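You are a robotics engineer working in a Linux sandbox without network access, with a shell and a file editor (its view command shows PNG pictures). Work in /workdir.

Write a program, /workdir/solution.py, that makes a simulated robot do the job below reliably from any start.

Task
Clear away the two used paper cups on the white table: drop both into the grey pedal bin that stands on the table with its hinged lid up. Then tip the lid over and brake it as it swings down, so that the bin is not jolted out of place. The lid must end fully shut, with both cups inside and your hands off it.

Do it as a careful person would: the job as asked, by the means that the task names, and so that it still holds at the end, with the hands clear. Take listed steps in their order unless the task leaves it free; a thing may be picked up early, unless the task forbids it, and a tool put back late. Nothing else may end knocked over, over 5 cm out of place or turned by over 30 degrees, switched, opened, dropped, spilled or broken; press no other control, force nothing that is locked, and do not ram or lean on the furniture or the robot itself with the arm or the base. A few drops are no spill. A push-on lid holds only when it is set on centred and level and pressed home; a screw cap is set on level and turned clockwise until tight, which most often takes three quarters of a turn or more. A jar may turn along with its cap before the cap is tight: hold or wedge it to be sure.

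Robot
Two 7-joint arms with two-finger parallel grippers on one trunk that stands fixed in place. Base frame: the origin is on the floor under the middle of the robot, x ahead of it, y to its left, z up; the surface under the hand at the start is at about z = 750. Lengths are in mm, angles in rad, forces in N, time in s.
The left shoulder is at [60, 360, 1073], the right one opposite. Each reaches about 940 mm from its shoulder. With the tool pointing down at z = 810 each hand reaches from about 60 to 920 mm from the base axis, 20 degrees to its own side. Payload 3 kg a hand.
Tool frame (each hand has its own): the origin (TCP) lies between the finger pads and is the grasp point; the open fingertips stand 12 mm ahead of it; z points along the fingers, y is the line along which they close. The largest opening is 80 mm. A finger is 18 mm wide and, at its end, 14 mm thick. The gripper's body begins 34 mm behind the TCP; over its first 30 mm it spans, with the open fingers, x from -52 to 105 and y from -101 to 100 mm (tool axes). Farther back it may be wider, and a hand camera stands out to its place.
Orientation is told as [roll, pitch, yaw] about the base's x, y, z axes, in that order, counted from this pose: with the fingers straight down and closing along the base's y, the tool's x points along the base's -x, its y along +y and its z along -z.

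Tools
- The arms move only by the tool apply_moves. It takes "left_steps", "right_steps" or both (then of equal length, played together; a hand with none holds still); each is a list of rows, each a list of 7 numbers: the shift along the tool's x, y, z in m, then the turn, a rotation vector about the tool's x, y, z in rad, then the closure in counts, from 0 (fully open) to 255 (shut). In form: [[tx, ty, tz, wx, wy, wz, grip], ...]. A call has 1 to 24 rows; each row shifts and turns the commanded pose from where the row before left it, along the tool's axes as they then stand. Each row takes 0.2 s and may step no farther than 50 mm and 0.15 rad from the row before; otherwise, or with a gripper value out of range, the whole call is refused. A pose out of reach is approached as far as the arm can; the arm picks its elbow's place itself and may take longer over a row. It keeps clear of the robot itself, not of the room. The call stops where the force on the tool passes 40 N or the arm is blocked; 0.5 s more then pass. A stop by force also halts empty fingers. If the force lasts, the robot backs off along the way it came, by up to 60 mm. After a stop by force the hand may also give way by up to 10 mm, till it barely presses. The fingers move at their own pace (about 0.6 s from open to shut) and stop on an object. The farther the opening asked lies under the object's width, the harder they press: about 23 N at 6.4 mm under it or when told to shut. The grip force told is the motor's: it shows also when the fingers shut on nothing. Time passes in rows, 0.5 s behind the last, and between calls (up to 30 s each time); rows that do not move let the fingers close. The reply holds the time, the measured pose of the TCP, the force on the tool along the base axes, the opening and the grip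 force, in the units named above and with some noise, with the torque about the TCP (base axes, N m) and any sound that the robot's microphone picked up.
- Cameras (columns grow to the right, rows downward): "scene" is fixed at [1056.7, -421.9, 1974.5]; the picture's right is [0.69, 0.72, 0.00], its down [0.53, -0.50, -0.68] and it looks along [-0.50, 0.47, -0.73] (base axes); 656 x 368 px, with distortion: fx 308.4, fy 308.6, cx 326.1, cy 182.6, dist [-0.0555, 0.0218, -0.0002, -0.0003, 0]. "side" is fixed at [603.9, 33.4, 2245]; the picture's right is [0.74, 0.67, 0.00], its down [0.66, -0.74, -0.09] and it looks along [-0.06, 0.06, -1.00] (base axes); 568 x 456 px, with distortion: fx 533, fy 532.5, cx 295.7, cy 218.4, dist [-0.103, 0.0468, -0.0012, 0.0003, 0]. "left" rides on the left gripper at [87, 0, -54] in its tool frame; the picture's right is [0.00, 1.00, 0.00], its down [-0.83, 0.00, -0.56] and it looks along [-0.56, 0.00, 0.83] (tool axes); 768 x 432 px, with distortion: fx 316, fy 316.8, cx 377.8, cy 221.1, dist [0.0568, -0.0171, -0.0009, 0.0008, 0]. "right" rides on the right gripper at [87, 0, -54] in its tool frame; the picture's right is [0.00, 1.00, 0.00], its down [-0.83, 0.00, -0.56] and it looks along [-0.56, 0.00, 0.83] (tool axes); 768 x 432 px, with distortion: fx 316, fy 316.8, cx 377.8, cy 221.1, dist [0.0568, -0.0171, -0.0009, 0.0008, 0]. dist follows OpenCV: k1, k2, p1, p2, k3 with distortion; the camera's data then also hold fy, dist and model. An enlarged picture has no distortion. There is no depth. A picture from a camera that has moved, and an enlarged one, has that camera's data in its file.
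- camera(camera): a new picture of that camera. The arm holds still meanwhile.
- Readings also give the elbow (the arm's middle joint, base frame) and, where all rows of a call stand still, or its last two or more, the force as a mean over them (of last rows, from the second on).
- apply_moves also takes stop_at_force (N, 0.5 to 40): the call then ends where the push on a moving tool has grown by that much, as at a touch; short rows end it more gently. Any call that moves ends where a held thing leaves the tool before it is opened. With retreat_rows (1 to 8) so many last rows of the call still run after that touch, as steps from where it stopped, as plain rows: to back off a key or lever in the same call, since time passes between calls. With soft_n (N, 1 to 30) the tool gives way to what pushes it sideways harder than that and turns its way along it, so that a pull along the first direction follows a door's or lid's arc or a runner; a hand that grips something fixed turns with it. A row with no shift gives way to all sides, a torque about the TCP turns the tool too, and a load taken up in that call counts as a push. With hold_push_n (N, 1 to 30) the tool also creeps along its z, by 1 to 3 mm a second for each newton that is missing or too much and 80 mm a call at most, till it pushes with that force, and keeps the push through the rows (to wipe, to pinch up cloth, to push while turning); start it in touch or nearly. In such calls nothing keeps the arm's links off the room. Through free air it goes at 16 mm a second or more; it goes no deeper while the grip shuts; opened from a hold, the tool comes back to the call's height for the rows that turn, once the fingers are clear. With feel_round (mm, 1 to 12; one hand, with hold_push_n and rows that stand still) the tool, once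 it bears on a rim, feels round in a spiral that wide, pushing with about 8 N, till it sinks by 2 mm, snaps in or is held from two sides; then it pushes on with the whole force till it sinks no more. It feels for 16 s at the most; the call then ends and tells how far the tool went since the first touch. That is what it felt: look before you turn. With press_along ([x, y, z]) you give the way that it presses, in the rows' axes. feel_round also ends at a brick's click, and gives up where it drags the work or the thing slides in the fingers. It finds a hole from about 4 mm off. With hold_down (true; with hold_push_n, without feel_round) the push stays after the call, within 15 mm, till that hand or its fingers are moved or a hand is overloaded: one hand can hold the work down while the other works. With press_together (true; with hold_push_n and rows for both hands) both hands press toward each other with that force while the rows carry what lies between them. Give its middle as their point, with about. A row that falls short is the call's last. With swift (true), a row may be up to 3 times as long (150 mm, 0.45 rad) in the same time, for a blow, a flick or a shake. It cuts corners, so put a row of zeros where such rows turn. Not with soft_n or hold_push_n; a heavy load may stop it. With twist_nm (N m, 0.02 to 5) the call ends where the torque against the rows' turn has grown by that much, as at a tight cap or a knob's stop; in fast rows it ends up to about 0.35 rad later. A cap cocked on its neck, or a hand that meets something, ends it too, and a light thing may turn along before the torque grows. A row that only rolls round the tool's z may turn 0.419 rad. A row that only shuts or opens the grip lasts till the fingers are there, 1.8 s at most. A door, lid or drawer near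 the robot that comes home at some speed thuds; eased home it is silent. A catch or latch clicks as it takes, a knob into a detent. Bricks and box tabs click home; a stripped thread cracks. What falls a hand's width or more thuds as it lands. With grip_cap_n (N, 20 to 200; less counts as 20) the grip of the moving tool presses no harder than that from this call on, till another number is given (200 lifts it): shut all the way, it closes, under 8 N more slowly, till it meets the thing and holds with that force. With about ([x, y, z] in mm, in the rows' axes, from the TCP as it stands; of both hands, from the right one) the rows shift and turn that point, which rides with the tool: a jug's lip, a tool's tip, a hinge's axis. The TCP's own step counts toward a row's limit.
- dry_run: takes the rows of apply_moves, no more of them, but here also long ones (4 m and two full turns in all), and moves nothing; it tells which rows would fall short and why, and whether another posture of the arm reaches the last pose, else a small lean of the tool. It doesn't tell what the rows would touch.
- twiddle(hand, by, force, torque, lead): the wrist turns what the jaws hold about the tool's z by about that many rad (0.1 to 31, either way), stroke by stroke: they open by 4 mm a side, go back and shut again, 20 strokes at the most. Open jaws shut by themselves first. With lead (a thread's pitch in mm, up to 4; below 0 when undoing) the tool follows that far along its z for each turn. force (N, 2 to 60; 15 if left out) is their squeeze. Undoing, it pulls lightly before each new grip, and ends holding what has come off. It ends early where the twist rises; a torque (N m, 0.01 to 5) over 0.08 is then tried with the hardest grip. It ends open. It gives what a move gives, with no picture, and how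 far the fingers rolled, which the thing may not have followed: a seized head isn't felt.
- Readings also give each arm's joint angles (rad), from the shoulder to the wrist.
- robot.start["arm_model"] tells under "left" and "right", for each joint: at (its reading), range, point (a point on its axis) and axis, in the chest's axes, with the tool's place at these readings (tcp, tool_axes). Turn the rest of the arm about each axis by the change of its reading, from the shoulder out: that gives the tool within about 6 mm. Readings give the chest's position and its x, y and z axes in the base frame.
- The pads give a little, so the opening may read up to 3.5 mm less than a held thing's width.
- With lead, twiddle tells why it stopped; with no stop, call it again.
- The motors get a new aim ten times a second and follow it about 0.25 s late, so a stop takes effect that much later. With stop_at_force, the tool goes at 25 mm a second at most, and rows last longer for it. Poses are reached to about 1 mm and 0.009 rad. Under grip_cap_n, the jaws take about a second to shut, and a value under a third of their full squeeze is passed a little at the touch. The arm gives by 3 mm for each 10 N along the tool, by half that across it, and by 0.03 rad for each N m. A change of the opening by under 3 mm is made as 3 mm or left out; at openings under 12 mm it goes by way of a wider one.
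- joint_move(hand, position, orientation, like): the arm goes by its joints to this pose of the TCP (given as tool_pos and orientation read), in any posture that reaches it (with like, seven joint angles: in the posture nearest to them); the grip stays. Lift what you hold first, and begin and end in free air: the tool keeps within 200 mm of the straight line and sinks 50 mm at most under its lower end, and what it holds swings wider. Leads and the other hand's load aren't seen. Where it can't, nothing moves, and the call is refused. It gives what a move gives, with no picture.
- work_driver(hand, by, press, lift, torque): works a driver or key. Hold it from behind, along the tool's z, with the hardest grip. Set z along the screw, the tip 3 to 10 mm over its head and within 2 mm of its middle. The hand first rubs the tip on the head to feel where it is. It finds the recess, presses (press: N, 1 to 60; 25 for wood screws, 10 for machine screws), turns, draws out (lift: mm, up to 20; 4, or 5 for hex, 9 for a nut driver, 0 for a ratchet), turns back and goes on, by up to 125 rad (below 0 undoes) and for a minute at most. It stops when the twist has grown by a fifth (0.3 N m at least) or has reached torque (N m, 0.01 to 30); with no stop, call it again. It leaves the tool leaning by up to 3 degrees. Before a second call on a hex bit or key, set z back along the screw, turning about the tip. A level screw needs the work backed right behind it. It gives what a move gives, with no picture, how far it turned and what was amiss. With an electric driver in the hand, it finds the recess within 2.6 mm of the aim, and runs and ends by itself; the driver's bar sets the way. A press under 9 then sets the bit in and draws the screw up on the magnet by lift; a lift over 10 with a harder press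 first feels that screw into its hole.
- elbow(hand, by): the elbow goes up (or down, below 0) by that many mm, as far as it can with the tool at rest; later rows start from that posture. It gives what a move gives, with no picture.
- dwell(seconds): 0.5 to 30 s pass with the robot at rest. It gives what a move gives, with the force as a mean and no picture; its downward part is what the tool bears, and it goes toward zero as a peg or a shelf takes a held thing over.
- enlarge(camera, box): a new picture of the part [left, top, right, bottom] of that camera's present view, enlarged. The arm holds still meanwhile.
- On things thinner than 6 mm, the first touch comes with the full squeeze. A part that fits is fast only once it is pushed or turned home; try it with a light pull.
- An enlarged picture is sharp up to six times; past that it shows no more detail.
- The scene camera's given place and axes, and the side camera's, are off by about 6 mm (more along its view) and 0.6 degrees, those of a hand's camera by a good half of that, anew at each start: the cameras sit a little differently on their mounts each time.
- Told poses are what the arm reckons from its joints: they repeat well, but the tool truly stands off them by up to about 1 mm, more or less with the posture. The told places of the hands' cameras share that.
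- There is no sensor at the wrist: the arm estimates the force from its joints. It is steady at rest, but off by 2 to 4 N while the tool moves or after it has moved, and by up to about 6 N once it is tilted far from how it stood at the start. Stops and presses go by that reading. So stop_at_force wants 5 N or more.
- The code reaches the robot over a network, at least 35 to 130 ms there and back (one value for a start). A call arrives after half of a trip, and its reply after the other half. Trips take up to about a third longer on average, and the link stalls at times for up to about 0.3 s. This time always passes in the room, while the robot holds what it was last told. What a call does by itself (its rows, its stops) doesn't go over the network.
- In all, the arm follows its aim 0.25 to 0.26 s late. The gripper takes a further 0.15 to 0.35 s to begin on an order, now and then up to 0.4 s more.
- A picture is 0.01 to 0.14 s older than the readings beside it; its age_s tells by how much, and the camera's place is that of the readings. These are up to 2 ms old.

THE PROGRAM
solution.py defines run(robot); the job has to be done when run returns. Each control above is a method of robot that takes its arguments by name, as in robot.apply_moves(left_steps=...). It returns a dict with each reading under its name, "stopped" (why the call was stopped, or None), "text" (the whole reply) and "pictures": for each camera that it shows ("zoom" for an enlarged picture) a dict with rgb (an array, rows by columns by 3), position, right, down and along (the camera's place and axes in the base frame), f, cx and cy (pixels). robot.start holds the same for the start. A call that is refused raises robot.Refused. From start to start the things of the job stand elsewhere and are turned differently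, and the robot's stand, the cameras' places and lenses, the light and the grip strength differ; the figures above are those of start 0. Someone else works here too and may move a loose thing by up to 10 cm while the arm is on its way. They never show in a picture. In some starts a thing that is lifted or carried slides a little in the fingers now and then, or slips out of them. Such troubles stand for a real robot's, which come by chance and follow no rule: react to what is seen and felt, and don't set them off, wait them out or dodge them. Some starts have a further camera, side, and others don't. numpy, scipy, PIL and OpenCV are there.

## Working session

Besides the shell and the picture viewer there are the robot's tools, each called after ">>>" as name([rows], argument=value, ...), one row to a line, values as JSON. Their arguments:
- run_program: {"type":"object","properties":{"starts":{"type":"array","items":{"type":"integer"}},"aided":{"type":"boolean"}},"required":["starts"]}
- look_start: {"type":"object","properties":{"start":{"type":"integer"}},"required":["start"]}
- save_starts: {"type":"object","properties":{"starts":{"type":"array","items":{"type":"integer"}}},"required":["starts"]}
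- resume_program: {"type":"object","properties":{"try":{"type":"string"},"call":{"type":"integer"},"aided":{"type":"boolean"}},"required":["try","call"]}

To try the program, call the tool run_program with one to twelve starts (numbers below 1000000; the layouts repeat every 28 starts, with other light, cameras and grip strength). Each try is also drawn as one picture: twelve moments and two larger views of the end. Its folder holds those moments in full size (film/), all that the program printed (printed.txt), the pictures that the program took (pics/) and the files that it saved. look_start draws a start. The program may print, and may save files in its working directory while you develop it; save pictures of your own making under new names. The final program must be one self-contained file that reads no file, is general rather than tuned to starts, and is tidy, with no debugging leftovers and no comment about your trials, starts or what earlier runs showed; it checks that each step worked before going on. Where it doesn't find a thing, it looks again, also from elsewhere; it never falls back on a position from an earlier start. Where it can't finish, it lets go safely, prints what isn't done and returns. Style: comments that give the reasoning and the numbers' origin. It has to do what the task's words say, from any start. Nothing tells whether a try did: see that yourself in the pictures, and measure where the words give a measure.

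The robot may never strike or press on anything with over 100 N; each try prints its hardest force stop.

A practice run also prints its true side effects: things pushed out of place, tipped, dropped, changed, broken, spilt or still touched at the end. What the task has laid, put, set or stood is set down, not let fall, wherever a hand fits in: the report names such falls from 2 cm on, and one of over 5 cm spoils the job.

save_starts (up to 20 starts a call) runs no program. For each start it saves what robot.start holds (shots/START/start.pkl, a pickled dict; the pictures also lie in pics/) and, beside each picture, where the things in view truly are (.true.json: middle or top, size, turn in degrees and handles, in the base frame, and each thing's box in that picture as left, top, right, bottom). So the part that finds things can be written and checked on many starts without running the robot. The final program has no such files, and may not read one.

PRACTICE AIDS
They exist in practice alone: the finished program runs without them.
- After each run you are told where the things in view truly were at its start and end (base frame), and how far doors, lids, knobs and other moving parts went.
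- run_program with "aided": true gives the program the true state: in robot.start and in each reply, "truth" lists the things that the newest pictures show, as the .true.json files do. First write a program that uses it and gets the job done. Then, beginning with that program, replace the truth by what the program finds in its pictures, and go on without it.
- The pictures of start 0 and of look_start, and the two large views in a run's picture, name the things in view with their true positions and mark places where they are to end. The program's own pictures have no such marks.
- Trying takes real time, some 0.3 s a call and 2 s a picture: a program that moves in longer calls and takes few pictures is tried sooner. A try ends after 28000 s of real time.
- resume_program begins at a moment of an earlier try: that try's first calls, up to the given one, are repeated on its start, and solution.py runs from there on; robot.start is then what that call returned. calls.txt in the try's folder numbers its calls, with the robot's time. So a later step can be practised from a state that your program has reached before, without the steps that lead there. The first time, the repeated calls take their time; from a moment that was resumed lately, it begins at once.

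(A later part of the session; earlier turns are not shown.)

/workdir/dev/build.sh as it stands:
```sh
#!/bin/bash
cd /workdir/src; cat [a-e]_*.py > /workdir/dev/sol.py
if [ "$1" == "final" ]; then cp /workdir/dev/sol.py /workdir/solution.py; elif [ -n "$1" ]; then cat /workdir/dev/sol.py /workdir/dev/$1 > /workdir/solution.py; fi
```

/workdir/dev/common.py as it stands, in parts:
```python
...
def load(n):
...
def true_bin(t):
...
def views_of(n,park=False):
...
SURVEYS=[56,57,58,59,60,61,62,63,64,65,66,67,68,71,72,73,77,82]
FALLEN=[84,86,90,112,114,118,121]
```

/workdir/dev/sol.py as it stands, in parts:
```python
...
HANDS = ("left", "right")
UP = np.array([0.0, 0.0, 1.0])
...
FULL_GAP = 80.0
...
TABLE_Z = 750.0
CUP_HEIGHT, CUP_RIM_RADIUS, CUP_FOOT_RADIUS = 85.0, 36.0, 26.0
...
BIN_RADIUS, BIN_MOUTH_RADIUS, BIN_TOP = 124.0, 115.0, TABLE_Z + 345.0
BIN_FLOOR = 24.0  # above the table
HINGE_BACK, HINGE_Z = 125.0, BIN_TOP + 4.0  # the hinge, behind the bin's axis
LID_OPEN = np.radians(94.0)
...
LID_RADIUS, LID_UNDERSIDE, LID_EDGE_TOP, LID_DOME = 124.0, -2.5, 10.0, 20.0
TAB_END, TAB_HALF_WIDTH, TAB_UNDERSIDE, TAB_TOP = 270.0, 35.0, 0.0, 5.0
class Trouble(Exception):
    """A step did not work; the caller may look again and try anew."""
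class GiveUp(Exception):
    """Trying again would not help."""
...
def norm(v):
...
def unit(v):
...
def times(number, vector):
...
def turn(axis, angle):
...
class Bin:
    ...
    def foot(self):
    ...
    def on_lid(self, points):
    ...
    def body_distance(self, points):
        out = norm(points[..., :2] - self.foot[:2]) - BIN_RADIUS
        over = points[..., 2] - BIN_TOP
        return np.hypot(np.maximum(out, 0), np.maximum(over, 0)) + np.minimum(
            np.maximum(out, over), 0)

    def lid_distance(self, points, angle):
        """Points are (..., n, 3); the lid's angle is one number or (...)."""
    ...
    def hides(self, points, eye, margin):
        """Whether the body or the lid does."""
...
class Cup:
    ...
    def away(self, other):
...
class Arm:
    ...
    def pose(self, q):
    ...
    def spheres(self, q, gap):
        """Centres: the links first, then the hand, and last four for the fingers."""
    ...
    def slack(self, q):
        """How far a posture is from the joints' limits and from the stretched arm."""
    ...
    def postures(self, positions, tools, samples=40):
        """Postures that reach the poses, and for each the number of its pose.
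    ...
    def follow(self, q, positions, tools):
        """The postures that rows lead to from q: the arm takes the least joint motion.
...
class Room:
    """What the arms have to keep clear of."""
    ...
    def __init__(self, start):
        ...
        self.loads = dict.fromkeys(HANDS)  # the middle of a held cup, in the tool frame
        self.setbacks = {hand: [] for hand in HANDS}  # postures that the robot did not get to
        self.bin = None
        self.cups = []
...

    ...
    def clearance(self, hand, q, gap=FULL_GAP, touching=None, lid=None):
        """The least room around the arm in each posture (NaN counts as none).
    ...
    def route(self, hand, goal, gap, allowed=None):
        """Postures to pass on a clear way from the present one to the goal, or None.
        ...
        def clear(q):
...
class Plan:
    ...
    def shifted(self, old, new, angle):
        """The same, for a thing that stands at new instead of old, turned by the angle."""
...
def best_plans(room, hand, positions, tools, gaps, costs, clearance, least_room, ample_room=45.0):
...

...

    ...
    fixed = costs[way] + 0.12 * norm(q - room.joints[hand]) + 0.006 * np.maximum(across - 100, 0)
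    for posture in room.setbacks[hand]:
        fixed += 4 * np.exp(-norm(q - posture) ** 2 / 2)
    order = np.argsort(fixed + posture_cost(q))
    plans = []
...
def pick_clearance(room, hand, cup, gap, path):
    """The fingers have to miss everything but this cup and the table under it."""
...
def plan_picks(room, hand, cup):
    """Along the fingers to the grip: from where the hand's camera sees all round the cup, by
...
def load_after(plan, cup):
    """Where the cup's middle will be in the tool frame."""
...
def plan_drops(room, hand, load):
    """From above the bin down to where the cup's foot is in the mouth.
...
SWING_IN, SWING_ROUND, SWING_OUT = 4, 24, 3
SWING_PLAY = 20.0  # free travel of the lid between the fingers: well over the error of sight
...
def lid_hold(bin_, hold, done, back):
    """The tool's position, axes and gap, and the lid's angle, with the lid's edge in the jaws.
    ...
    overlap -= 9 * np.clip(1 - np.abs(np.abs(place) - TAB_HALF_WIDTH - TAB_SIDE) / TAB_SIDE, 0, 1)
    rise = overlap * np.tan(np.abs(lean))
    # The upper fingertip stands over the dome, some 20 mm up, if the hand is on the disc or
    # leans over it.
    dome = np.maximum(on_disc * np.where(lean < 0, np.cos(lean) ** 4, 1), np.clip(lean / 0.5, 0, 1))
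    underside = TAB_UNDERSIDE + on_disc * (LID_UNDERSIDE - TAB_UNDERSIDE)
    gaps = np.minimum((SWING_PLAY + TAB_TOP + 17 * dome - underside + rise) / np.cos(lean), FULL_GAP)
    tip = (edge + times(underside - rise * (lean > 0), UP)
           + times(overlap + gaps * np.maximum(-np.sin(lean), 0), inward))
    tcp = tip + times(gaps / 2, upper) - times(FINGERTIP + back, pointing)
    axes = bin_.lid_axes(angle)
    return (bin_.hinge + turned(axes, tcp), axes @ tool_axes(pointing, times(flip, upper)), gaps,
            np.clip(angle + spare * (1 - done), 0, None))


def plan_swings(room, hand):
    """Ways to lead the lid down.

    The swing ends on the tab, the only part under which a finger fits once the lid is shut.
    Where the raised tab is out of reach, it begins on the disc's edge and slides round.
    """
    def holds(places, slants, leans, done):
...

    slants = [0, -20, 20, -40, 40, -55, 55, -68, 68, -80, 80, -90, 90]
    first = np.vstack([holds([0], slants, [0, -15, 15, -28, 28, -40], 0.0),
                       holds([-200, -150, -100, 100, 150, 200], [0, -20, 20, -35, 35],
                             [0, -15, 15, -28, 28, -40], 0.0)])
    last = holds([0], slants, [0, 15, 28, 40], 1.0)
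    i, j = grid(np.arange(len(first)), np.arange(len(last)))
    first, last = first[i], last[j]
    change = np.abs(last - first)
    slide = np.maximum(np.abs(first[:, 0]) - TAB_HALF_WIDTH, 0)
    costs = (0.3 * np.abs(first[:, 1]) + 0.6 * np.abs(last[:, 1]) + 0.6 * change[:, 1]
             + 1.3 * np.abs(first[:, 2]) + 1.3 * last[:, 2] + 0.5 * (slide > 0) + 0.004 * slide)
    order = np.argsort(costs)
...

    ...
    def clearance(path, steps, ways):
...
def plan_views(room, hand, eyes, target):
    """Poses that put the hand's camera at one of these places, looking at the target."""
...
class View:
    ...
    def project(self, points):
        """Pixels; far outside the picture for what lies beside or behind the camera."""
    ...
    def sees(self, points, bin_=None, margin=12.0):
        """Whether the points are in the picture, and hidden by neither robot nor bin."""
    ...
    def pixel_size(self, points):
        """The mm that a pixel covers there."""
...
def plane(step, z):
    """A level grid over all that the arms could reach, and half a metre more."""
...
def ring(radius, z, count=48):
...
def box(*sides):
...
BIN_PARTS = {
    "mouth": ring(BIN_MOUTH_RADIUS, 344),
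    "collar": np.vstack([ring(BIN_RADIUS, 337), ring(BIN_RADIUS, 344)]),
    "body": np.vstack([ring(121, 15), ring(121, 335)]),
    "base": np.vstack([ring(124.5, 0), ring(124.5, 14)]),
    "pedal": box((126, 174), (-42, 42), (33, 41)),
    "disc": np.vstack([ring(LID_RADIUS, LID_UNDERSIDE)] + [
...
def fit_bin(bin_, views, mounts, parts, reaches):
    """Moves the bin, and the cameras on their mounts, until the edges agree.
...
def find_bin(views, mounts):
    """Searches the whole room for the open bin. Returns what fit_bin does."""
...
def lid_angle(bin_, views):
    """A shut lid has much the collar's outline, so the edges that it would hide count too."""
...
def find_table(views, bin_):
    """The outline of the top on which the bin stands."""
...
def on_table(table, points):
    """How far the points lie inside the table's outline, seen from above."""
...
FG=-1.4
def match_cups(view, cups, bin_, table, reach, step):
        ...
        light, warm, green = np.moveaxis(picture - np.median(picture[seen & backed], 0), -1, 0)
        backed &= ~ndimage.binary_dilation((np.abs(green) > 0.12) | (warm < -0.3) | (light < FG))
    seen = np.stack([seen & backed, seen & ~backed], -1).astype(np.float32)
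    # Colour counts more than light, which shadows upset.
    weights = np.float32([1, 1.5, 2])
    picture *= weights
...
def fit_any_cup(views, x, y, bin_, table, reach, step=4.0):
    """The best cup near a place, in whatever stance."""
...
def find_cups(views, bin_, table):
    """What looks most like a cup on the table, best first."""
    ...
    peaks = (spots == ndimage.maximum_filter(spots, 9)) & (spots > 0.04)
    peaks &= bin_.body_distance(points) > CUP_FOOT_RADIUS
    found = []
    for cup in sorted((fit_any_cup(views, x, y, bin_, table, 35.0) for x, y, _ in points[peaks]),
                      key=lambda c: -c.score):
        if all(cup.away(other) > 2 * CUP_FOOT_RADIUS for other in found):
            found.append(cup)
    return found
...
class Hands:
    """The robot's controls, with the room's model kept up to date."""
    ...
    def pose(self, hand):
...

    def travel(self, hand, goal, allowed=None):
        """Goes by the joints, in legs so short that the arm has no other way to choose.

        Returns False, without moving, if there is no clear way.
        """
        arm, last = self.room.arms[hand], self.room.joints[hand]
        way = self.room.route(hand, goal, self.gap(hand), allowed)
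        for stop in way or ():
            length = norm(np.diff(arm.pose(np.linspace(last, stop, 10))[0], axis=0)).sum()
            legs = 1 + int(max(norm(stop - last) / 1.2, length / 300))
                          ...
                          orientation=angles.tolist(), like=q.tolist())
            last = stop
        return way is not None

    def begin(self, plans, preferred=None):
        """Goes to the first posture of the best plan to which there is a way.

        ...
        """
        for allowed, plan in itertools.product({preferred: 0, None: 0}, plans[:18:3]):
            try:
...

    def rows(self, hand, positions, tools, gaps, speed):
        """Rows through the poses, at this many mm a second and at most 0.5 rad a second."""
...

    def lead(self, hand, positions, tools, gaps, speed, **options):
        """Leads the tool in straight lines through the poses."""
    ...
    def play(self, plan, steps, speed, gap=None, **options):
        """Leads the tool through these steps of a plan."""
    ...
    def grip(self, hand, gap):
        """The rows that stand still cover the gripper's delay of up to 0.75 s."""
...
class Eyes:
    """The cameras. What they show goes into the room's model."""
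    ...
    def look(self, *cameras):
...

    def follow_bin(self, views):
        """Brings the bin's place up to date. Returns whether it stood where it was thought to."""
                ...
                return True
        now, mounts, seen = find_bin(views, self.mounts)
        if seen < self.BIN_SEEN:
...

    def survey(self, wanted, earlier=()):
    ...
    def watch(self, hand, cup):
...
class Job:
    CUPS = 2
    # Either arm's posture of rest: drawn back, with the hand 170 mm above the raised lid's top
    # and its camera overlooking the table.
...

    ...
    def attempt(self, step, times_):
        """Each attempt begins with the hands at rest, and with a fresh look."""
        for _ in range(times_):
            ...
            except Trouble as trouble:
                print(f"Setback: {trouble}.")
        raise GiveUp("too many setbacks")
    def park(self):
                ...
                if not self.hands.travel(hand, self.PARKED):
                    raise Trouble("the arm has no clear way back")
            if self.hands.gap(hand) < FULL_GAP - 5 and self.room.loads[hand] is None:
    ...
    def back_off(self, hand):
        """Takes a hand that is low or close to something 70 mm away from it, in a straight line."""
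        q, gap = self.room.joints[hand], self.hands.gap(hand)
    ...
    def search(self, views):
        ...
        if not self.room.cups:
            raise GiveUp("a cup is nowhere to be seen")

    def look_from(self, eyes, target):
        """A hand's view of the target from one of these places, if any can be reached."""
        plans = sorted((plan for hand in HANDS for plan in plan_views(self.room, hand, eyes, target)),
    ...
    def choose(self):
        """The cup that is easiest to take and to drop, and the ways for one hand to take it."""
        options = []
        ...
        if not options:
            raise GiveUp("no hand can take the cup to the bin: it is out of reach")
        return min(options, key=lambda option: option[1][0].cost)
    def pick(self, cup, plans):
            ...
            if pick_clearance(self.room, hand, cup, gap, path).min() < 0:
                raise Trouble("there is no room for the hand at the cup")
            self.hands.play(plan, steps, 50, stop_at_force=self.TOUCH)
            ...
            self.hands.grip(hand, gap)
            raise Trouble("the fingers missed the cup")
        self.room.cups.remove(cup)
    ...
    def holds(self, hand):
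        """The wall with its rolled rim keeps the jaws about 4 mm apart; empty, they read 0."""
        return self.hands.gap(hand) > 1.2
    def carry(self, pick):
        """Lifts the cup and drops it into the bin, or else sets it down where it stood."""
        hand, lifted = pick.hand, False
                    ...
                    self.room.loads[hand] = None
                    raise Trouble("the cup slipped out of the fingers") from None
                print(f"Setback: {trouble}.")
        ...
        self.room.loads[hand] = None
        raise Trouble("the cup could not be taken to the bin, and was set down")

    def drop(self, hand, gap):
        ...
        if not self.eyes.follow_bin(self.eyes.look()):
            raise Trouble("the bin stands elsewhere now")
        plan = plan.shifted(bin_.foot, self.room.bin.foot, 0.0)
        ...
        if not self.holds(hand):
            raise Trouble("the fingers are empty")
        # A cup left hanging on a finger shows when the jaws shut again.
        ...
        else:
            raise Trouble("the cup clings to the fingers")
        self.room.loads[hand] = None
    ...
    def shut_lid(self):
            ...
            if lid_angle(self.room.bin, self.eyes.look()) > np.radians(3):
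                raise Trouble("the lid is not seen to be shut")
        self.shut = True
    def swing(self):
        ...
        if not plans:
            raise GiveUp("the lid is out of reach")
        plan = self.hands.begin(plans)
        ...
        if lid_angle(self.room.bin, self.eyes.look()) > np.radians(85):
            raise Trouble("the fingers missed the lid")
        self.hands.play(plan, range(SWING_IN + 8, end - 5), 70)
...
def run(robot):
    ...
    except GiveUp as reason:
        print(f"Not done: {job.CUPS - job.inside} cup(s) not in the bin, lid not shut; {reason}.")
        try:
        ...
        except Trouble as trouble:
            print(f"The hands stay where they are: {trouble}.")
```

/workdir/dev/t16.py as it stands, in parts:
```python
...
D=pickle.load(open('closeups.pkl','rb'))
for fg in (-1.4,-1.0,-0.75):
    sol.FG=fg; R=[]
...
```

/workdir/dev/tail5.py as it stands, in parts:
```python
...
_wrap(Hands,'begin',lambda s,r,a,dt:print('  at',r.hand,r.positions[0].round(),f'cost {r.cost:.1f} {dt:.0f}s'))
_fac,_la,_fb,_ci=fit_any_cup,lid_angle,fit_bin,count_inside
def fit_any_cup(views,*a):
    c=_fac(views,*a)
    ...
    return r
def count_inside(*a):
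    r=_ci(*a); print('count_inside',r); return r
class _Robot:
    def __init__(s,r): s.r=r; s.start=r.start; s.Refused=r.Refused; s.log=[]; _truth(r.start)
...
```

```bash
cd /workdir && sed -i 's/(light < FG)/(light < -1.2)/; s/np.float32(\[1, 1.5, 2\])/np.float32([1, 1.5, FG])/; s/^FG=-1.4/FG=2/' src/c_see.py && cd dev && ./build.sh && cat > t17.py <<'E'
from common import *
from sol import *
import sol,sys
from tile import tile
D=[];ims=[]
for n in SURVEYS+FALLEN[3:]:
    room,V,t=views_of(n); W=[v for v in V[4:] if v.camera!='side' or n%2]
    b,m,q=find_bin(W,{}); tb=find_table(W,b); C=find_cups(W,b,tb)[:4]
    tc=[Cup(*c['centre'][:2]) for c in t['cups']]
    D.append((n,W,b,tb,C,[min(c.away(x) for x in tc)<20 for c in C]))
    for c,ok in zip(C,D[-1][-1]):
        if not ok and c.score>0.6:
            v=min((v for v in W if v.sees(c.middle,b)),key=lambda v:v.pixel_size(c.middle)); p=v.project(c.middle).astype(int)
            ims.append(cv2.resize(np.pad(v.rgb,((40,40),(40,40),(0,0)))[p[1]:p[1]+80,p[0]:p[0]+80,::-1],(160,160)))
tile(ims,8,'t.png')
for fg in (2,4,6):
    sol.FG=fg; up=[];ly=[];fa=[]
    for n,W,b,tb,C,ok in D:
        for c,o in zip(C,ok):
            s=fit_any_cup(W,c.x,c.y,b,tb,20.).score
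            (fa if not o else up if c.stance=='upright' else ly).append(s)
    print(fg,np.sort(up)[:5].round(2),np.sort(ly).round(2),np.sort(fa)[::-1][:8].round(2))
E
sed -i 's/for fg in (-1.4,-1.0,-0.75)/for fg in (2,4,6)/' t16.py; python t16.py & python t17.py; wait
```

```text
2 score [0.43 0.69 0.7  0.7  0.75 0.76] margin [-0.31  0.09  0.12  0.12  0.13  0.13] err [3.6 6.7 8.1] ['014_start4', '013_start1', '014_start14', '014_start14']
4 score [0.42 0.68 0.68 0.7  0.74 0.75] margin [-0.31  0.09  0.11  0.12  0.13  0.13] err [3.6 6.7 8.1] ['014_start4', '013_start1', '014_start14', '014_start14']
6 score [0.42 0.65 0.68 0.69 0.73 0.75] margin [-0.31  0.09  0.09  0.11  0.12  0.12] err [3.6 6.7 8.1] ['014_start4', '013_start1', '014_start14', '014_start14']
2 [0.84 0.84 0.84 0.86 0.87] [0.67 0.68 0.72 0.73 0.74] [0.66 0.65 0.65 0.65 0.63 0.63 0.63 0.61]
4 [0.84 0.84 0.84 0.86 0.86] [0.67 0.67 0.71 0.73 0.74] [0.66 0.65 0.65 0.65 0.63 0.62 0.62 0.61]
6 [0.83 0.84 0.84 0.85 0.85] [0.66 0.66 0.7  0.72 0.73] [0.66 0.65 0.65 0.64 0.62 0.62 0.62 0.61]
```

View /workdir/dev/t.png

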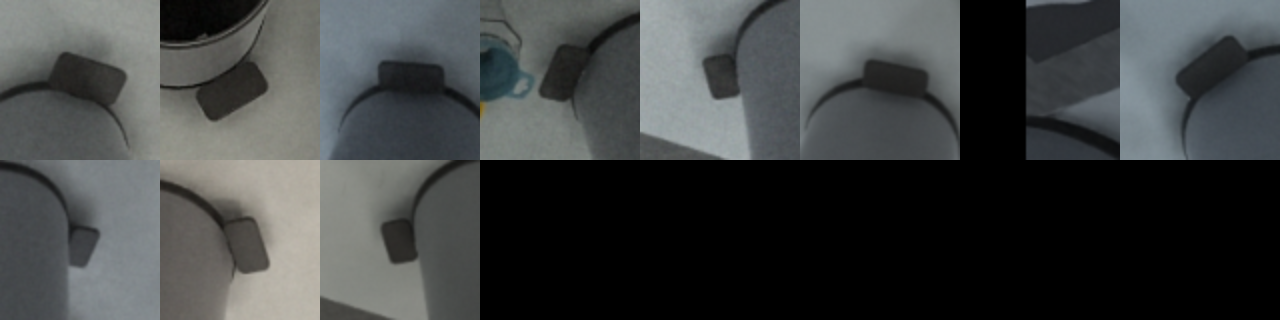

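```bash
cd /workdir && python - <<'E'
p='src/a_base.py'; s=open(p).read()
s=s.replace('''        out = norm(points[..., :2] - self.foot[:2]) - BIN_RADIUS
        over = points[..., 2] - BIN_TOP
        return np.hypot(np.maximum(out, 0), np.maximum(over, 0)) + np.minimum(
            np.maximum(out, over), 0)
''','''        """To the body or its pedal; below 0 inside the body."""
        local = (points - self.foot) @ turn(UP, self.heading)
        out, over = norm(local[..., :2]) - BIN_RADIUS, points[..., 2] - BIN_TOP
        body = np.hypot(np.maximum(out, 0), np.maximum(over, 0)) + np.minimum(
            np.maximum(out, over), 0)
        return np.minimum(body, norm(local - np.clip(local, *np.transpose(PEDAL))))
''').replace('''BIN_FLOOR = 24.0  # above the table
''','''PEDAL = (126.0, 174.0), (-42.0, 42.0), (33.0, 41.0)  # ahead of the bin's foot, across, and up
''')
open(p,'w').write(s)
p='src/c_see.py'; s=open(p).read()
s=s.replace("FG=2\n","").replace("[1, 1.5, FG]","[1, 1.5, 3]").replace("box((126, 174), (-42, 42), (33, 41))","box(*PEDAL)")
s=s.replace('''    peaks &= bin_.body_distance(points) > CUP_FOOT_RADIUS
''','''    peaks &= bin_.body_distance(points) > 0
''').replace('''        if all(cup.away(other) > 2 * CUP_FOOT_RADIUS for other in found):
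''','''        # A cup can be neither in another's place nor in the pedal's, which is a like dark spot.
        if (all(cup.away(other) > 2 * CUP_FOOT_RADIUS for other in found)
                and bin_.body_distance(cup.middle) > 20):
''')
open(p,'w').write(s)
E
cd dev; ./build.sh; cat > t17.py <<'E'
from common import *
from sol import *
for n in SURVEYS+FALLEN[3:]:
    room,V,t=views_of(n); W=[v for v in V[4:] if v.camera!='side' or n%2]
    b,m,q=find_bin(W,{}); tb=find_table(W,b); C=find_cups(W,b,tb)
    tc=[Cup(*c['centre'][:2]) for c in t['cups']]
    print(n,[f'{c.stance[:3]} {c.score:.2f} e{min(c.away(x) for x in tc):.0f}' for c in C[1:3]],end='; ')
E
python t17.py; cat > t18.py <<'E'
from common import *
from sol import *
import time
for n in range(28):
    s,t=load(n); room=Room(s); room.bin=b=true_bin(t)
    for h in HANDS: room.joints[h]=Job.PARKED
    out=[]
    for h in HANDS:
        P=plan_swings(room,h); out.append(f'{P[0].cost:.1f}' if P else '-')
    tab=b.on_lid([270,0,0]); shut=replace(b,lid=0.).on_lid([270,0,0])
    print(n,round(b.x),round(b.y),round(np.degrees(b.heading)),out,[[int(norm(p-a.shoulder)) for a in room.arms.values()] for p in (tab,shut)],flush=True)
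E
python t18.py
```

```text
56 ['upr 0.89 e4', 'lyi 0.50 e576']; 57 ['upr 0.84 e5', 'upr 0.39 e119']; 58 ['upr 0.88 e5', 'lyi 0.45 e207']; 59 ['upr 0.88 e7', 'lyi 0.42 e783']; 60 ['upr 0.87 e4', 'upr 0.51 e858']; 61 ['upr 0.89 e2', 'lyi 0.47 e576']; 62 ['upr 0.90 e5', 'upr 0.47 e264']; 63 ['upr 0.84 e4', 'upt 0.44 e587']; 64 ['upr 0.89 e3', 'upr 0.49 e528']; 65 ['upr 0.88 e2', 'lyi 0.46 e635']; 66 ['upr 0.86 e2', 'upr 0.60 e697']; 67 ['upr 0.90 e3', 'lyi 0.49 e268']; 68 ['upr 0.87 e2', 'lyi 0.51 e549']; 71 ['upr 0.87 e8', 'upr 0.37 e379']; 72 ['upr 0.86 e2', 'lyi 0.46 e389']; 73 ['upr 0.88 e1', 'lyi 0.45 e659']; 77 ['upr 0.87 e6', 'upr 0.40 e721']; 82 ['upr 0.85 e3', 'lyi 0.60 e1148']; 112 ['lyi 0.73 e2', 'lyi 0.49 e552']; 114 ['lyi 0.67 e6', 'upt 0.47 e646']; 118 ['lyi 0.67 e6', 'upr 0.46 e281']; 121 ['lyi 0.49 e654', 'lyi 0.46 e246']; 0 790 147 -56 ['-', '3.8'] [[719, 949], [877, 898]]
1 605 -164 -177 ['4.3', '3.7'] [[909, 776], [665, 443]]
2 624 -6 81 ['1.7', '1.5'] [[798, 651], [628, 769]]
3 668 -8 -150 ['2.4', '-'] [[843, 896], [653, 558]]
4 716 3 153 ['-', '3.5'] [[938, 890], [602, 679]]
5 570 117 -82 ['1.1', '3.4'] [[580, 842], [656, 627]]
6 726 57 -53 ['-', '1.3'] [[677, 840], [862, 811]]
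7 782 -114 150 ['-', '4.2'] [[1049, 914], [719, 675]]
8 750 2 144 ['-', '3.3'] [[966, 902], [634, 726]]
9 799 -42 -80 ['-', '2.2'] [[814, 897], [939, 785]]
10 321 -602 172 ['-', '1.9'] [[1101, 564], [950, 252]]
11 545 49 -114 ['1.2', '4.0'] [[644, 821], [615, 508]]
12 643 348 -22 ['3.4', '-'] [[539, 932], [721, 971]]
13 861 12 -82 ['-', '3.6'] [[858, 979], [958, 853]]
14 795 129 -91 ['1.1', '6.0'] [[798, 1014], [824, 810]]
15 843 59 52 ['1.8', '-'] [[861, 814], [891, 1022]]
16 698 -56 173 ['6.8', '4.4'] [[940, 882], [635, 589]]
17 917 -508 63 ['-', '3.2'] [[1305, 888], [1183, 924]]
18 845 -25 103 ['5.8', '1.6'] [[1015, 890], [791, 891]]
19 677 -58 85 ['3.6', '1.5'] [[875, 690], [687, 772]]
20 782 -76 55 ['2.3', '-'] [[896, 723], [865, 900]]
21 869 438 -42 ['-', '-'] [[782, 1175], [916, 1153]]
22 736 -54 -102 ['1.6', '3.6'] [[813, 886], [851, 666]]
23 661 35 91 ['2.3', '1.5'] [[818, 716], [626, 807]]
24 654 139 -43 ['5.0', '1.7'] [[584, 825], [770, 807]]
25 725 94 -171 ['4.4', '-'] [[893, 982], [596, 677]]
26 657 -93 106 ['6.0', '1.2'] [[917, 714], [639, 689]]
27 710 -25 143 ['-', '2.4'] [[945, 857], [612, 681]]
```

```bash
cd /workdir/dev; cat > t19.py <<'E'
from common import *
from sol import *
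n=21
s,t=load(n); room=Room(s); room.bin=b=true_bin(t)
for h in HANDS: room.joints[h]=Job.PARKED
a=room.arms['left']; print(a.low,a.high)
for lean in (-10,0,15,28,40):
  row=[]
  for slant in (-68,-80,-90,-100,-110,-120):
    best=(-999,0)
    for flip in (1,-1):
        hold=np.array([[-35,np.radians(slant),np.radians(lean),flip]])
        p,T,g,ang=lid_hold(b,hold,1.0,0.)
        q,i=a.postures(p,T,120)
        if len(q):
            f=room.clearance('left',q,touching=b,lid=0.); k=np.argmax(f)
            best=max(best,(round(f[k]),round(a.slack(q[k]),2),flip))
    row.append(best)
  print(lean,row)
E
python t19.py
```

```text
[-2.86234 -1.72788 -2.86234  0.10472 -2.86234 -0.57596 -3.64774] [2.86234 1.72788 2.86234 3.03687 2.86234 3.12414 2.07694]
-10 [(-999, 0), (-999, 0), (-9, np.float64(0.15), -1), (-18, np.float64(0.13), -1), (-27, np.float64(0.2), -1), (-30, np.float64(0.11), -1)]
0 [(-999, 0), (-999, 0), (-6, np.float64(0.23), -1), (-16, np.float64(0.24), -1), (-18, np.float64(0.15), -1), (-17, np.float64(0.28), -1)]
15 [(-999, 0), (-999, 0), (-7, np.float64(0.13), -1), (-14, np.float64(0.1), -1), (-17, np.float64(0.15), -1), (-17, np.float64(0.13), -1)]
28 [(-999, 0), (-999, 0), (-999, 0), (-12, np.float64(0.15), 1), (-6, np.float64(0.15), -1), (-15, np.float64(0.16), 1)]
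40 [(-999, 0), (-999, 0), (-999, 0), (-999, 0), (-999, 0), (-999, 0)]
```

```bash
cd /workdir/dev; cat >> t19.py <<'E'
for lean,slant in ((0,-85),(0,-90),(10,-90),(15,-95),(28,-110),(35,-115),(35,-125)):
  for flip in (1,-1):
    hold=np.array([[-35,np.radians(slant),np.radians(lean),flip]])
    p,T,g,ang=lid_hold(b,hold,1.0,0.)
    q,i=a.postures(p,T,240)
    if not len(q): continue
    f=room.clearance('left',q,touching=b,lid=0.); k=np.argmax(f)
    S=a.spheres(q[k],80); d=np.minimum(b.body_distance(S),b.lid_distance(S,0.))-a.radii
    o=np.argsort(d[:-4])[:4]
    print(lean,slant,flip,round(f[k]),q[k].round(2),[(int(j-a.link_count),round(d[j])) for j in o])
print(a.link_count)
E
python t19.py | tail -12
```

```text
0 -90 -1 -6 [-2.68 -1.14  2.48  0.79 -1.16  0.85 -2.88] [(21, -6), (19, -5), (22, 6), (20, 7)]
10 -90 1 -31 [-2.54 -1.61  1.34  0.75  0.59  0.77 -0.41] [(23, -31), (24, 3), (2, 15), (15, 15)]
10 -90 -1 -7 [-2.71 -1.15  2.48  0.72 -0.88  0.83 -3.11] [(21, -7), (19, 0), (22, 5), (20, 10)]
15 -95 1 -27 [-0.3   1.45  1.56  0.85 -2.75  1.34 -0.18] [(23, -27), (24, 3), (2, 11), (1, 11)]
15 -95 -1 -11 [-0.3   1.43  1.54  0.85 -2.72  1.33 -3.32] [(21, -11), (22, 0), (19, 4), (2, 11)]
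28 -110 1 -13 [-0.34  1.62  1.97  0.86 -2.76  1.22 -0.59] [(23, -13), (1, -5), (0, -2), (14, 0)]
28 -110 -1 -6 [-0.26  1.13  0.92  0.78 -1.8   0.9  -3.5 ] [(21, -6), (3, -5), (4, -2), (9, 0)]
35 -115 1 -8 [-2.76 -1.16  2.34  0.69  0.25  0.61 -1.02] [(0, -8), (1, -8), (23, -7), (13, -3)]
35 -115 -1 -8 [-2.68 -1.43  1.58  0.6   1.16  0.78  1.93] [(4, -8), (3, -8), (10, -3), (9, -2)]
35 -125 1 -20 [-2.75 -1.11  2.4   0.79  0.44  0.49 -1.34] [(0, -20), (1, -14), (12, -12), (13, -11)]
35 -125 -1 -20 [-2.76 -1.1   2.43  0.79  0.4   0.49  1.81] [(4, -20), (3, -14), (11, -11), (10, -11)]
15
```

>>> look_start(start=21)

```text
clock: 0.0
left_tool_pos: [279.5, 300.5, 1521.2]
left_orientation: [0.0, 0.0, 0.0]
left_wrist_force: [0.0, 0.0, 0.0]
left_moment: [0.0, 0.0, 0.0]
left_finger_gap: 79.9
left_grip_force: 0.1
left_joint angles: [0.101, -0.459, 0.07, 1.216, 0.045, 2.384, 0.195]
left_elbow: [-6.2, 361.2, 1393.1]
right_tool_pos: [573.3, -360.0, 1306.3]
right_orientation: [0.0, 0.0, 0.0]
right_wrist_force: [0.0, 0.0, 0.0]
right_moment: [0.0, 0.0, 0.0]
right_finger_gap: 79.9
right_grip_force: 0.0
right_joint angles: [0.052, -0.101, -0.049, 1.58, -0.005, 1.663, 0.003]
right_elbow: [110.0, -360.9, 1395.9]
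chest position: [-0.1, 0.1, 1072.9]
chest axes: [[1.0, 0.0, 0.0], [0.0, 1.0, 0.0], [0.0, 0.0, 1.0]]
pictures: runs/015_start21/pics/000_scene.png, runs/015_start21/pics/000_right.png, runs/015_start21/pics/000_left.png, runs/015_start21/pics/000_side.png
```

View /workdir/runs/015_start21/pics/000_side.png

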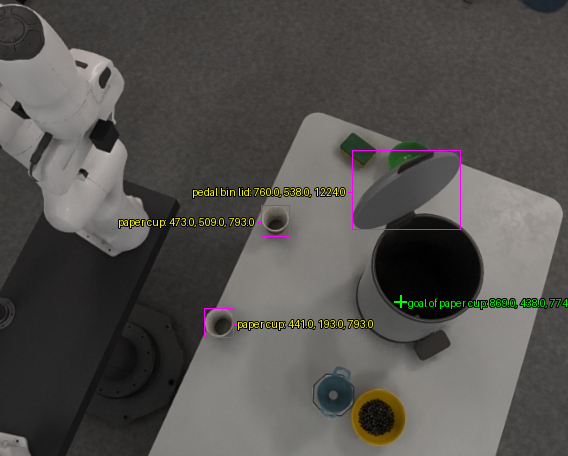

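```bash
cd /workdir && python - <<'E'
p='src/b_plan.py'; s=open(p).read()
s=s.replace('''        self.setbacks = {hand: [] for hand in HANDS}  # postures that the robot did not get to
''','''        self.tried = []  # the hands and postures that the present step has been begun with
''').replace('''    for posture in room.setbacks[hand]:
        fixed += 4 * np.exp(-norm(q - posture) ** 2 / 2)
''','''    for tried, posture in room.tried:
        fixed += 1.5 * (tried == hand) * np.exp(-norm(q - posture) ** 2 / 2)
''')
a=s.index("    rise = overlap * np.tan(np.abs(lean))"); b=s.index("    tcp = tip + times(gaps / 2, upper)")
s=s[:a]+'''    # The upper fingertip stands over the dome, some 20 mm up, if the hand is on the disc or
    # leans over it.
    dome = np.maximum(on_disc * np.where(lean < 0, np.cos(lean) ** 4, 1), np.clip(lean / 0.5, 0, 1))
    underside = TAB_UNDERSIDE + on_disc * (LID_UNDERSIDE - TAB_UNDERSIDE)
    thickness = TAB_TOP + 17 * dome - underside + overlap * np.tan(np.abs(lean))
    gaps = np.minimum((SWING_PLAY + thickness) / np.cos(lean), FULL_GAP)
    # Under the disc, the leaning fingertip's corner is a wedge between lid and collar. It draws
    # out as the slit narrows, so that the lid slides down the pad.
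    wedge = angle * edge[..., 0] * np.sin(lean) * np.cos(lean)
    overlap = np.where((on_disc == 1) & (angle < 0.25), np.minimum(overlap, wedge), overlap)
    tip = (edge + times(underside - overlap * np.tan(np.maximum(lean, 0)), UP)
           + times(overlap + gaps * np.maximum(-np.sin(lean), 0), inward))
'''+s[b:]
s=s.replace('''def plan_swings(room, hand):
    """Ways to lead the lid down.

    The swing ends on the tab, the only part under which a finger fits once the lid is shut.
    Where the raised tab is out of reach, it begins on the disc's edge and slides round.
    """''','''def plan_swings(room, hand, on_tab):
    """Ways to lead the lid down, ending on the tab or else on the disc's edge.

    The tab is the only part under which a finger fits once the lid is shut. Where the raised
    tab is out of reach, the swing begins on the disc's edge and slides round.
    """''')
s=s.replace('''    first = np.vstack([holds([0], slants, [0, -15, 15, -28, 28, -40], 0.0),
                       holds([-200, -150, -100, 100, 150, 200], [0, -20, 20, -35, 35],
                             [0, -15, 15, -28, 28, -40], 0.0)])
    last = holds([0], slants, [0, 15, 28, 40], 1.0)
''','''    leans, on_disc = [0, -15, 15, -28, 28, -40], [-200, -150, -100, 100, 150, 200]
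    first = np.vstack([holds([0], slants, leans, 0.0),
                       holds(on_disc, [0, -20, 20, -35, 35], leans, 0.0)])
    last = (holds([0], slants, [0, 15, 28, 40], 1.0) if on_tab
            else holds(on_disc, [0, -15, 15], [28, 40], 1.0))
''')
s=s.replace('''    slide = np.maximum(np.abs(first[:, 0]) - TAB_HALF_WIDTH, 0)
''','''    slide = change[:, 0] * (np.abs([first[:, 0], last[:, 0]]).max(0) > TAB_HALF_WIDTH)
''').replace('''             + 1.3 * np.abs(first[:, 2]) + 1.3 * last[:, 2] + 0.5 * (slide > 0) + 0.004 * slide)''',
'''             + 1.3 * np.abs(first[:, 2]) + 1.3 * last[:, 2] + 0.5 * (slide > 0) + 0.004 * slide)''')
open(p,'w').write(s)

p='src/d_move.py'; s=open(p).read()
a=s.index("        for allowed, plan in itertools.product({preferred"); b=s.index("    def rows(self, hand")
s=s[:a]+'''        for allowed in (preferred, None) if preferred else (None,):
            for plan in plans[:18:3]:
                way = self.room.route(plan.hand, plan.posture, self.gap(plan.hand), allowed)
                if way is not None:
                    self.room.tried.append((plan.hand, plan.posture))
                    self.travel(plan.hand, way)
                    return plan
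        self.room.tried += [(plan.hand, plan.posture) for plan in plans[:18:6]]
        raise Trouble("the arm has no clear way there")

'''+s[b:]
s=s.replace('''    def travel(self, hand, goal, allowed=None):
        """Goes by the joints, in legs so short that the arm has no other way to choose.

        Returns False, without moving, if there is no clear way.
        """
        arm, last = self.room.arms[hand], self.room.joints[hand]
        way = self.room.route(hand, goal, self.gap(hand), allowed)
        for stop in way or ():
''','''    def travel(self, hand, way):
        """Goes by the joints, in legs so short that the arm has no other way to choose."""
        arm, last = self.room.arms[hand], self.room.joints[hand]
        for stop in way:
''').replace('''            last = stop
        return way is not None
''','''            last = stop
''')
open(p,'w').write(s)
E
cat > src/e_job.py <<'E'


# ---------------------------------------------------------------------------- the job

class Job:
    CUPS = 2
    # Either arm's posture of rest: drawn back, with the hand 170 mm above the raised lid's top
    # and its camera overlooking the table.
    PARKED = np.array([-0.2, -0.5, 0.0, 1.2, 0.0, 2.35, -0.55])
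    # The force reading is off by up to 4 N in motion; twice that is a touch.
    TOUCH = 8.0

    def __init__(self, robot):
        self.room = Room(robot.start)
        self.hands = Hands(robot, self.room)
        self.eyes = Eyes(robot, self.hands)
        self.first_views = [self.eyes.view(*item) for item in robot.start["pictures"].items()]
        self.inside = 0  # cups that were let go in the bin's mouth and heard to land
        self.unsure = 0  # cups that left the fingers over it in any other way

    def work(self):
        try:
            self.eyes.follow_bin(self.first_views)
        except Trouble:
            pass  # the survey looks again, from the postures of rest
        self.attempt(self.clear_cups, 16)
        self.attempt(self.shut_lid, 6)

    def attempt(self, step, most):
        """Each attempt begins with the hands at rest, and with a fresh look."""
        for _ in range(most):
            try:
                self.park()
                return step()
            except Trouble as trouble:
                print(f"Setback: {trouble}.")
        raise GiveUp("there were too many setbacks")

    def park(self):
        for hand in HANDS:
            if norm(self.room.joints[hand] - self.PARKED) > 0.2:
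                self.back_off(hand)
                way = self.room.route(hand, self.PARKED, self.hands.gap(hand))
                if way is None:
                    raise Trouble("the arm has no clear way back")
                self.hands.travel(hand, way)
            if self.hands.gap(hand) < FULL_GAP - 5 and self.room.loads[hand] is None:
                self.hands.grip(hand, FULL_GAP)

    def back_off(self, hand):
        """Takes a hand that is low or close to something 70 mm away from it, in a straight line."""
        q, gap = self.room.joints[hand], self.hands.gap(hand)
        position, tool = self.hands.pose(hand)
        if self.room.clearance(hand, q, gap) > 20 and position[2] > TABLE_Z + 140:
            return
        home = unit(self.room.arms[hand].shoulder - position)
        ways = unit([-tool[:, 2], UP, UP - tool[:, 2], UP + home, home - tool[:, 2]])
        positions = position + np.array([0, 23, 46, 70])[:, None, None] * ways
        path = self.room.arms[hand].follow(np.tile(q, (len(ways), 1)), positions, [tool] * 4)
        # Straight back is the way that the fingers came in, so it gets 10 mm in its favour.
        best = np.argmax(self.room.clearance(hand, path, gap).mean(0) + [10, 0, 0, 0, 0])
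        self.hands.lead(hand, positions[-1:, best], [tool],
                        [gap if self.room.loads[hand] is None else 0.0], 60)

    # ------------------------------------------------------------------------ the cups

    def clear_cups(self):
        """Goes on until a survey finds the table clear, with both cups accounted for."""
        while True:
            earlier, self.first_views = self.first_views, []
            views = self.eyes.survey(self.CUPS - self.inside, earlier)
            if not self.room.cups and self.inside < self.CUPS:
                self.search(views)
            if not self.room.cups:
                return
            cup, plans = self.choose()
            self.inside = max(min(self.inside, self.CUPS - len(self.room.cups)), 0)
            self.carry(self.pick(cup, plans))
            self.park()

    def search(self, views):
        """Looks for a missing cup wherever the table has been seen worst."""
        bin_, points = self.room.bin, plane(30.0, TABLE_Z + CUP_HEIGHT / 2)
        reach = np.min([norm(points - arm.shoulder) for arm in self.room.arms.values()], 0)
        points = points[(on_table(self.eyes.table, points) > 30) & (reach < 1100)
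                        & (bin_.body_distance(points) > CUP_RIM_RADIUS)]
        likely_inside, extra = self.inside + self.unsure >= self.CUPS, []
        for _ in range(2 if likely_inside else 6):
            sharpness = sum(view.sees(points, bin_, 40.0) / view.pixel_size(points)
                            for view in views)
            target = points[np.argmin(sharpness + (len(points) < 2))]
            points = points[norm(points - target) > 150]
            eyes = target + np.vstack([ring(out, up, 8) for out in (100, 300) for up in (400, 600)])
            extra += self.look_from(eyes[[not bin_.hides(target, e, 40.0) for e in eyes]], target)
            views = self.eyes.survey(self.CUPS - self.inside, extra)
            if self.room.cups:
                return
        if not likely_inside:
            raise GiveUp("a cup is nowhere to be seen")
        self.inside = self.CUPS  # it fell over the mouth, and is not on the table

    def look_from(self, eyes, target):
        """A hand's view of the target from one of these places, if any can be reached."""
        plans = sorted((plan for hand in HANDS for plan in plan_views(self.room, hand, eyes, target)),
                       key=lambda plan: plan.cost)
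        if not plans:
            return []
        views = self.eyes.look(self.hands.begin(plans).hand)
        self.park()
        return views

    def choose(self):
        """The cup that is easiest to take and to drop, and the ways for one hand to take it."""
        options = []
        for hand in HANDS:
            drops = {}
            for cup in self.room.cups:
                plans = []
                for plan in plan_picks(self.room, hand, cup)[:40]:
                    load = load_after(plan, cup)
                    side = round(load[1] / 30)
                    if side not in drops:
                        drops[side] = plan_drops(self.room, hand, load)
                    plans += [replace(plan, cost=plan.cost + drop.cost) for drop in drops[side][:1]]
                if plans:
                    options.append((cup, sorted(plans, key=lambda plan: plan.cost)))
        if not options:
            raise GiveUp("no hand can take the cup to the bin: it is out of reach")
        return min(options, key=lambda option: option[1][0].cost)

    def pick(self, cup, plans):
        """Takes hold of the cup. Returns the plan as it was carried out."""
        hand, gap = plans[0].hand, plans[0].gaps[0]
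        self.hands.grip(hand, gap)
        plan = self.hands.begin(plans)
        # The aim is set anew from above, and once more just before the fingers pass the rim.
        for steps in ((0, 1, 2), (2, 3, 4)):
            seen = self.eyes.watch(hand, cup)
            plan = plan.shifted(cup.middle, seen.middle, seen.heading - cup.heading)
            self.room.cups[self.room.cups.index(cup)] = cup = seen
            rest = slice(steps[0], None)
            path = self.room.arms[hand].follow(self.room.joints[hand], plan.positions[rest],
                                               plan.tools[rest])
            if pick_clearance(self.room, hand, cup, gap, path).min() < 0:
                raise Trouble("there is no room for the hand at the cup")
            self.hands.play(plan, steps, 50, stop_at_force=self.TOUCH)
        self.hands.grip(hand, 0.0)
        if not self.holds(hand):
            self.hands.grip(hand, gap)
            raise Trouble("the fingers missed the cup")
        self.room.cups.remove(cup)
        self.room.loads[hand] = load_after(plan, cup)
        self.room.tried.clear()
        return plan

    def holds(self, hand):
        """The wall with its rolled rim keeps the jaws about 4 mm apart; empty, they read 0."""
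        return self.hands.gap(hand) > 1.2

    def carry(self, pick):
        """Lifts the cup and drops it into the bin, or else sets it down where it stood."""
        hand = pick.hand
        for attempt in range(5):
            try:
                if attempt == 0:
                    self.hands.play(pick, (3, 2, 1, 0), 80, 0.0)
                else:
                    self.back_off(hand)
                return self.drop(hand, pick.gaps[0])
            except Trouble as trouble:
                self.hands.grip(hand, 0.0)
                if not self.holds(hand):
                    self.room.loads[hand] = None
                    off_axis = norm((self.hands.pose(hand)[0] - self.room.bin.foot)[:2])
                    # The hand goes on for up to 100 mm after the cup has left it.
                    self.unsure += off_axis < BIN_RADIUS + 100
                    raise Trouble("the cup slipped out of the fingers") from None
                print(f"Setback: {trouble}.")
        try:
            self.hands.begin([pick])
            self.hands.play(pick, (1, 2, 3, 4), 50, 0.0, stop_at_force=self.TOUCH)
        except Trouble as trouble:
            if self.hands.pose(hand)[0][2] > pick.positions[-1, 2] + 15 and self.holds(hand):
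                raise GiveUp(f"a cup is still in the {hand} hand, as {trouble}") from None
        self.hands.grip(hand, pick.gaps[0])
        self.room.loads[hand] = None
        raise Trouble("the cup could not be taken to the bin, and was set down")

    def drop(self, hand, gap):
        load = self.room.loads[hand]

        def careful(position, tool):
            # As one carries any cup: mouth up, and over the table.
            return (tool[..., 2, 2] < -0.5) & (on_table(self.eyes.table, position + tool @ load) > 10)

        bin_ = self.room.bin
        plan = self.hands.begin(plan_drops(self.room, hand, load), careful)
        if not self.eyes.follow_bin(self.eyes.look()):
            raise Trouble("the bin stands elsewhere now")
        plan = plan.shifted(bin_.foot, self.room.bin.foot, 0.0)
        self.hands.play(plan, (1, 2), 50, stop_at_force=self.TOUCH)
        if not self.holds(hand):
            raise Trouble("the fingers are empty")
        # A cup left hanging on a finger shows when the jaws shut again.
        thuds = self.hands.thuds
        for opening in (gap, (gap + FULL_GAP) / 2, FULL_GAP):
            self.hands.grip(hand, opening)
            self.hands.grip(hand, 0.0)
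            if not self.holds(hand):
                break
        else:
            raise Trouble("the cup clings to the fingers")
        self.room.loads[hand] = None
        self.room.tried.clear()
        if self.hands.thuds > thuds:
            self.inside += 1
        else:
            self.unsure += 1

    # ------------------------------------------------------------------------ the lid

    def shut_lid(self):
        """Goes on until the lid is seen shut, with the hands at rest."""
        for _ in range(2):
            views = self.eyes.look()
            angle = lid_angle(self.room.bin, views)
            if angle < np.radians(3) and self.eyes.bin_stands(replace(self.room.bin, lid=0), views):
                return
            # Short of upright it can only have stuck; nearer, it lies against its stop.
            self.room.bin = replace(self.room.bin, lid=angle if 0.05 < angle < 1.4 else LID_OPEN)
            self.eyes.follow_bin(views)
            self.swing()
            self.park()
        raise Trouble("the lid is not seen to be shut")

    def swing(self):
        """Takes the lid's edge between the fingers, tips it over, and bears it down."""
        bin_ = self.room.bin
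        for on_tab in (True, False):
            plans = [plan for hand in HANDS for plan in plan_swings(self.room, hand, on_tab)]
            # After three tries that came to nothing, the disc's edge gets its turn too.
            if plans and len(self.room.tried) < 9:
                break
        if not plans:
            raise GiveUp("the lid is out of reach")
        plan = self.hands.begin(sorted(plans, key=lambda plan: plan.cost))
        if not self.eyes.follow_bin(self.eyes.look()):
            raise Trouble("the bin stands elsewhere now")
        plan = plan.shifted(bin_.foot, self.room.bin.foot, self.room.bin.heading - bin_.heading)
        end = SWING_IN + SWING_ROUND
        try:
            self.hands.play(plan, range(SWING_IN), 50, FULL_GAP, stop_at_force=self.TOUCH)
            self.hands.grip(plan.hand, plan.gaps[SWING_IN - 1])
            # A third of the way down, the lid has to have come along.
            self.hands.play(plan, range(SWING_IN, SWING_IN + 8), 50)
            if lid_angle(self.room.bin, self.eyes.look()) > 0.85 * bin_.lid:
                raise Trouble("the fingers missed the lid")
            # It lands at a tenth of a radian a second at most; falling freely it would have 11.
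            self.hands.play(plan, range(SWING_IN + 8, end - 5), 70)
            self.hands.play(plan, range(end - 5, end - 2), 30)
            self.hands.play(plan, range(end - 2, end), 10)
        except Trouble:
            # The lid may be lying on the finger: it is taken back up rather than let fall.
            at = np.argmin(norm(plan.positions[:end] - self.hands.pose(plan.hand)[0]))
            if at < end - 1:
                self.hands.play(plan, range(max(at - 1, 0), -1, -1), 50)
                raise
        self.room.bin = replace(self.room.bin, lid=0.0)
        self.hands.play(plan, range(end, end + SWING_OUT), 40)


def run(robot):
    job = Job(robot)
    try:
        job.work()
    except GiveUp as reason:
        print(f"Not done: {job.CUPS - job.inside} cup(s) not in the bin, lid not shut; {reason}.")
        try:
            job.park()
        except Trouble as trouble:
            print(f"The hands stay where they are: {trouble}.")
E
python - <<'E'
p='/workdir/src/d_move.py'; s=open(p).read()
a=s.index("    def follow_bin"); b=s.index("        now, mounts, seen = find_bin(views")
s=s[:a]+'''    def bin_stands(self, bin_, views):
        """Whether the views show the bin at this place."""
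        now, _, seen = fit_bin(bin_, views, self.mounts, tuple(BIN_PARTS), (10, 7, 5))
        # A few views alone place it to about 8 mm and 2 degrees at the worst.
        return (seen > self.BIN_SEEN and norm(now.foot - bin_.foot) < 12
                and abs(now.heading - bin_.heading) < 0.06)

    def follow_bin(self, views):
        """Brings the bin's place up to date. Returns whether it stood where it was thought to."""
        if self.room.bin is not None and self.bin_stands(self.room.bin, views):
            self.bin_views = self.bin_views[-24:] + views
            self.room.bin, self.mounts, _ = fit_bin(self.room.bin, self.bin_views, self.mounts,
                                                    tuple(BIN_PARTS), (7, 5, 4, 4))
            return True
'''+s[b:]
open(p,'w').write(s)
p='/workdir/dev/tail5.py'; s=open(p).read()
s=s.replace(",_ci=","=").replace(",count_inside\n","\n").replace('''def count_inside(*a):
    r=_ci(*a); print('count_inside',r); return r
''','')
open(p,'w').write(s)
E
cd dev; ./build.sh tail5.py; cat > t18.py <<'E'
from common import *
from sol import *
import time
for n in range(28):
    s,t=load(n); room=Room(s); room.bin=b=true_bin(t)
    for h in HANDS: room.joints[h]=Job.PARKED
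    out=[]
    for tab in (True,False):
      for h in HANDS:
        P=plan_swings(room,h,tab); out.append(f'{P[0].cost:.1f}' if P else '-')
    print(n,' '.join(out),end=' | ',flush=True)
E
python t18.py
```

```text
0 - 3.8 3.0 3.2 | 1 4.3 3.7 3.2 3.2 | 2 1.7 1.5 2.5 2.6 | 3 2.4 - 2.9 - | 4 - 3.6 - 2.9 | 5 1.1 3.4 2.2 3.8 | 6 - 1.3 3.2 2.4 | 7 - 4.2 - 3.2 | 8 - 3.5 - 2.9 | 9 - 2.2 3.1 2.8 | 10 - 1.9 - 3.1 | 11 1.2 4.0 2.3 4.1 | 12 3.4 - 2.7 3.6 | 13 - 3.6 3.1 3.0 | 14 1.1 6.1 2.3 5.2 | 15 1.8 - 2.7 - | 16 6.8 4.4 4.9 3.2 | 17 - 3.2 - 2.7 | 18 5.9 1.6 4.8 2.7 | 19 3.6 1.5 3.5 2.2 | 20 2.3 - 2.5 3.3 | 21 - - 3.1 - | 22 1.6 3.6 2.7 3.2 | 23 2.3 1.5 2.5 2.7 | 24 5.0 1.7 3.0 2.7 | 25 4.4 - 3.2 - | 26 6.0 1.2 4.3 2.3 | 27 - 2.4 - 2.9 | 
```

```bash
cd /workdir && python - <<'E'
p='src/e_job.py'; s=open(p).read()
s=s.replace('''        for on_tab in (True, False):
            plans = [plan for hand in HANDS for plan in plan_swings(self.room, hand, on_tab)]
            # After three tries that came to nothing, the disc's edge gets its turn too.
            if plans and len(self.room.tried) < 9:
                break
        if not plans:
            raise GiveUp("the lid is out of reach")
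''','''        # Ending on the tab is the gentler way, and comes first unless three tries have failed.
        for on_tab in (True, False) if len(self.room.tried) < 3 else (False, True):
            plans = [plan for hand in HANDS for plan in plan_swings(self.room, hand, on_tab)]
            if plans:
                break
        else:
            raise GiveUp("the lid is out of reach")
''').replace('''        for _ in range(most):
            try:''','''        self.room.tried.clear()
        for _ in range(most):
            try:''')
open(p,'w').write(s)
E
dev/build.sh tail5.py; cat > dev/sum.sh <<'E'
#!/bin/bash
for d in /workdir/runs/$1_start*; do echo -n "== ${d##*_}: "; grep -i "setback\|refus\|not done\|trace\|error\|stay\|lid\|thud\|stop\|left the\|end " $d/out.txt | sed 's/\[\[.*//; s/  */ /g; s/apply_moves //; s/ None//; s/true/t/; s/Setback: //' | cut -c1-130 | tr '\n' ';'; echo; done
E
chmod +x dev/sum.sh
```

```text
(no output)
```

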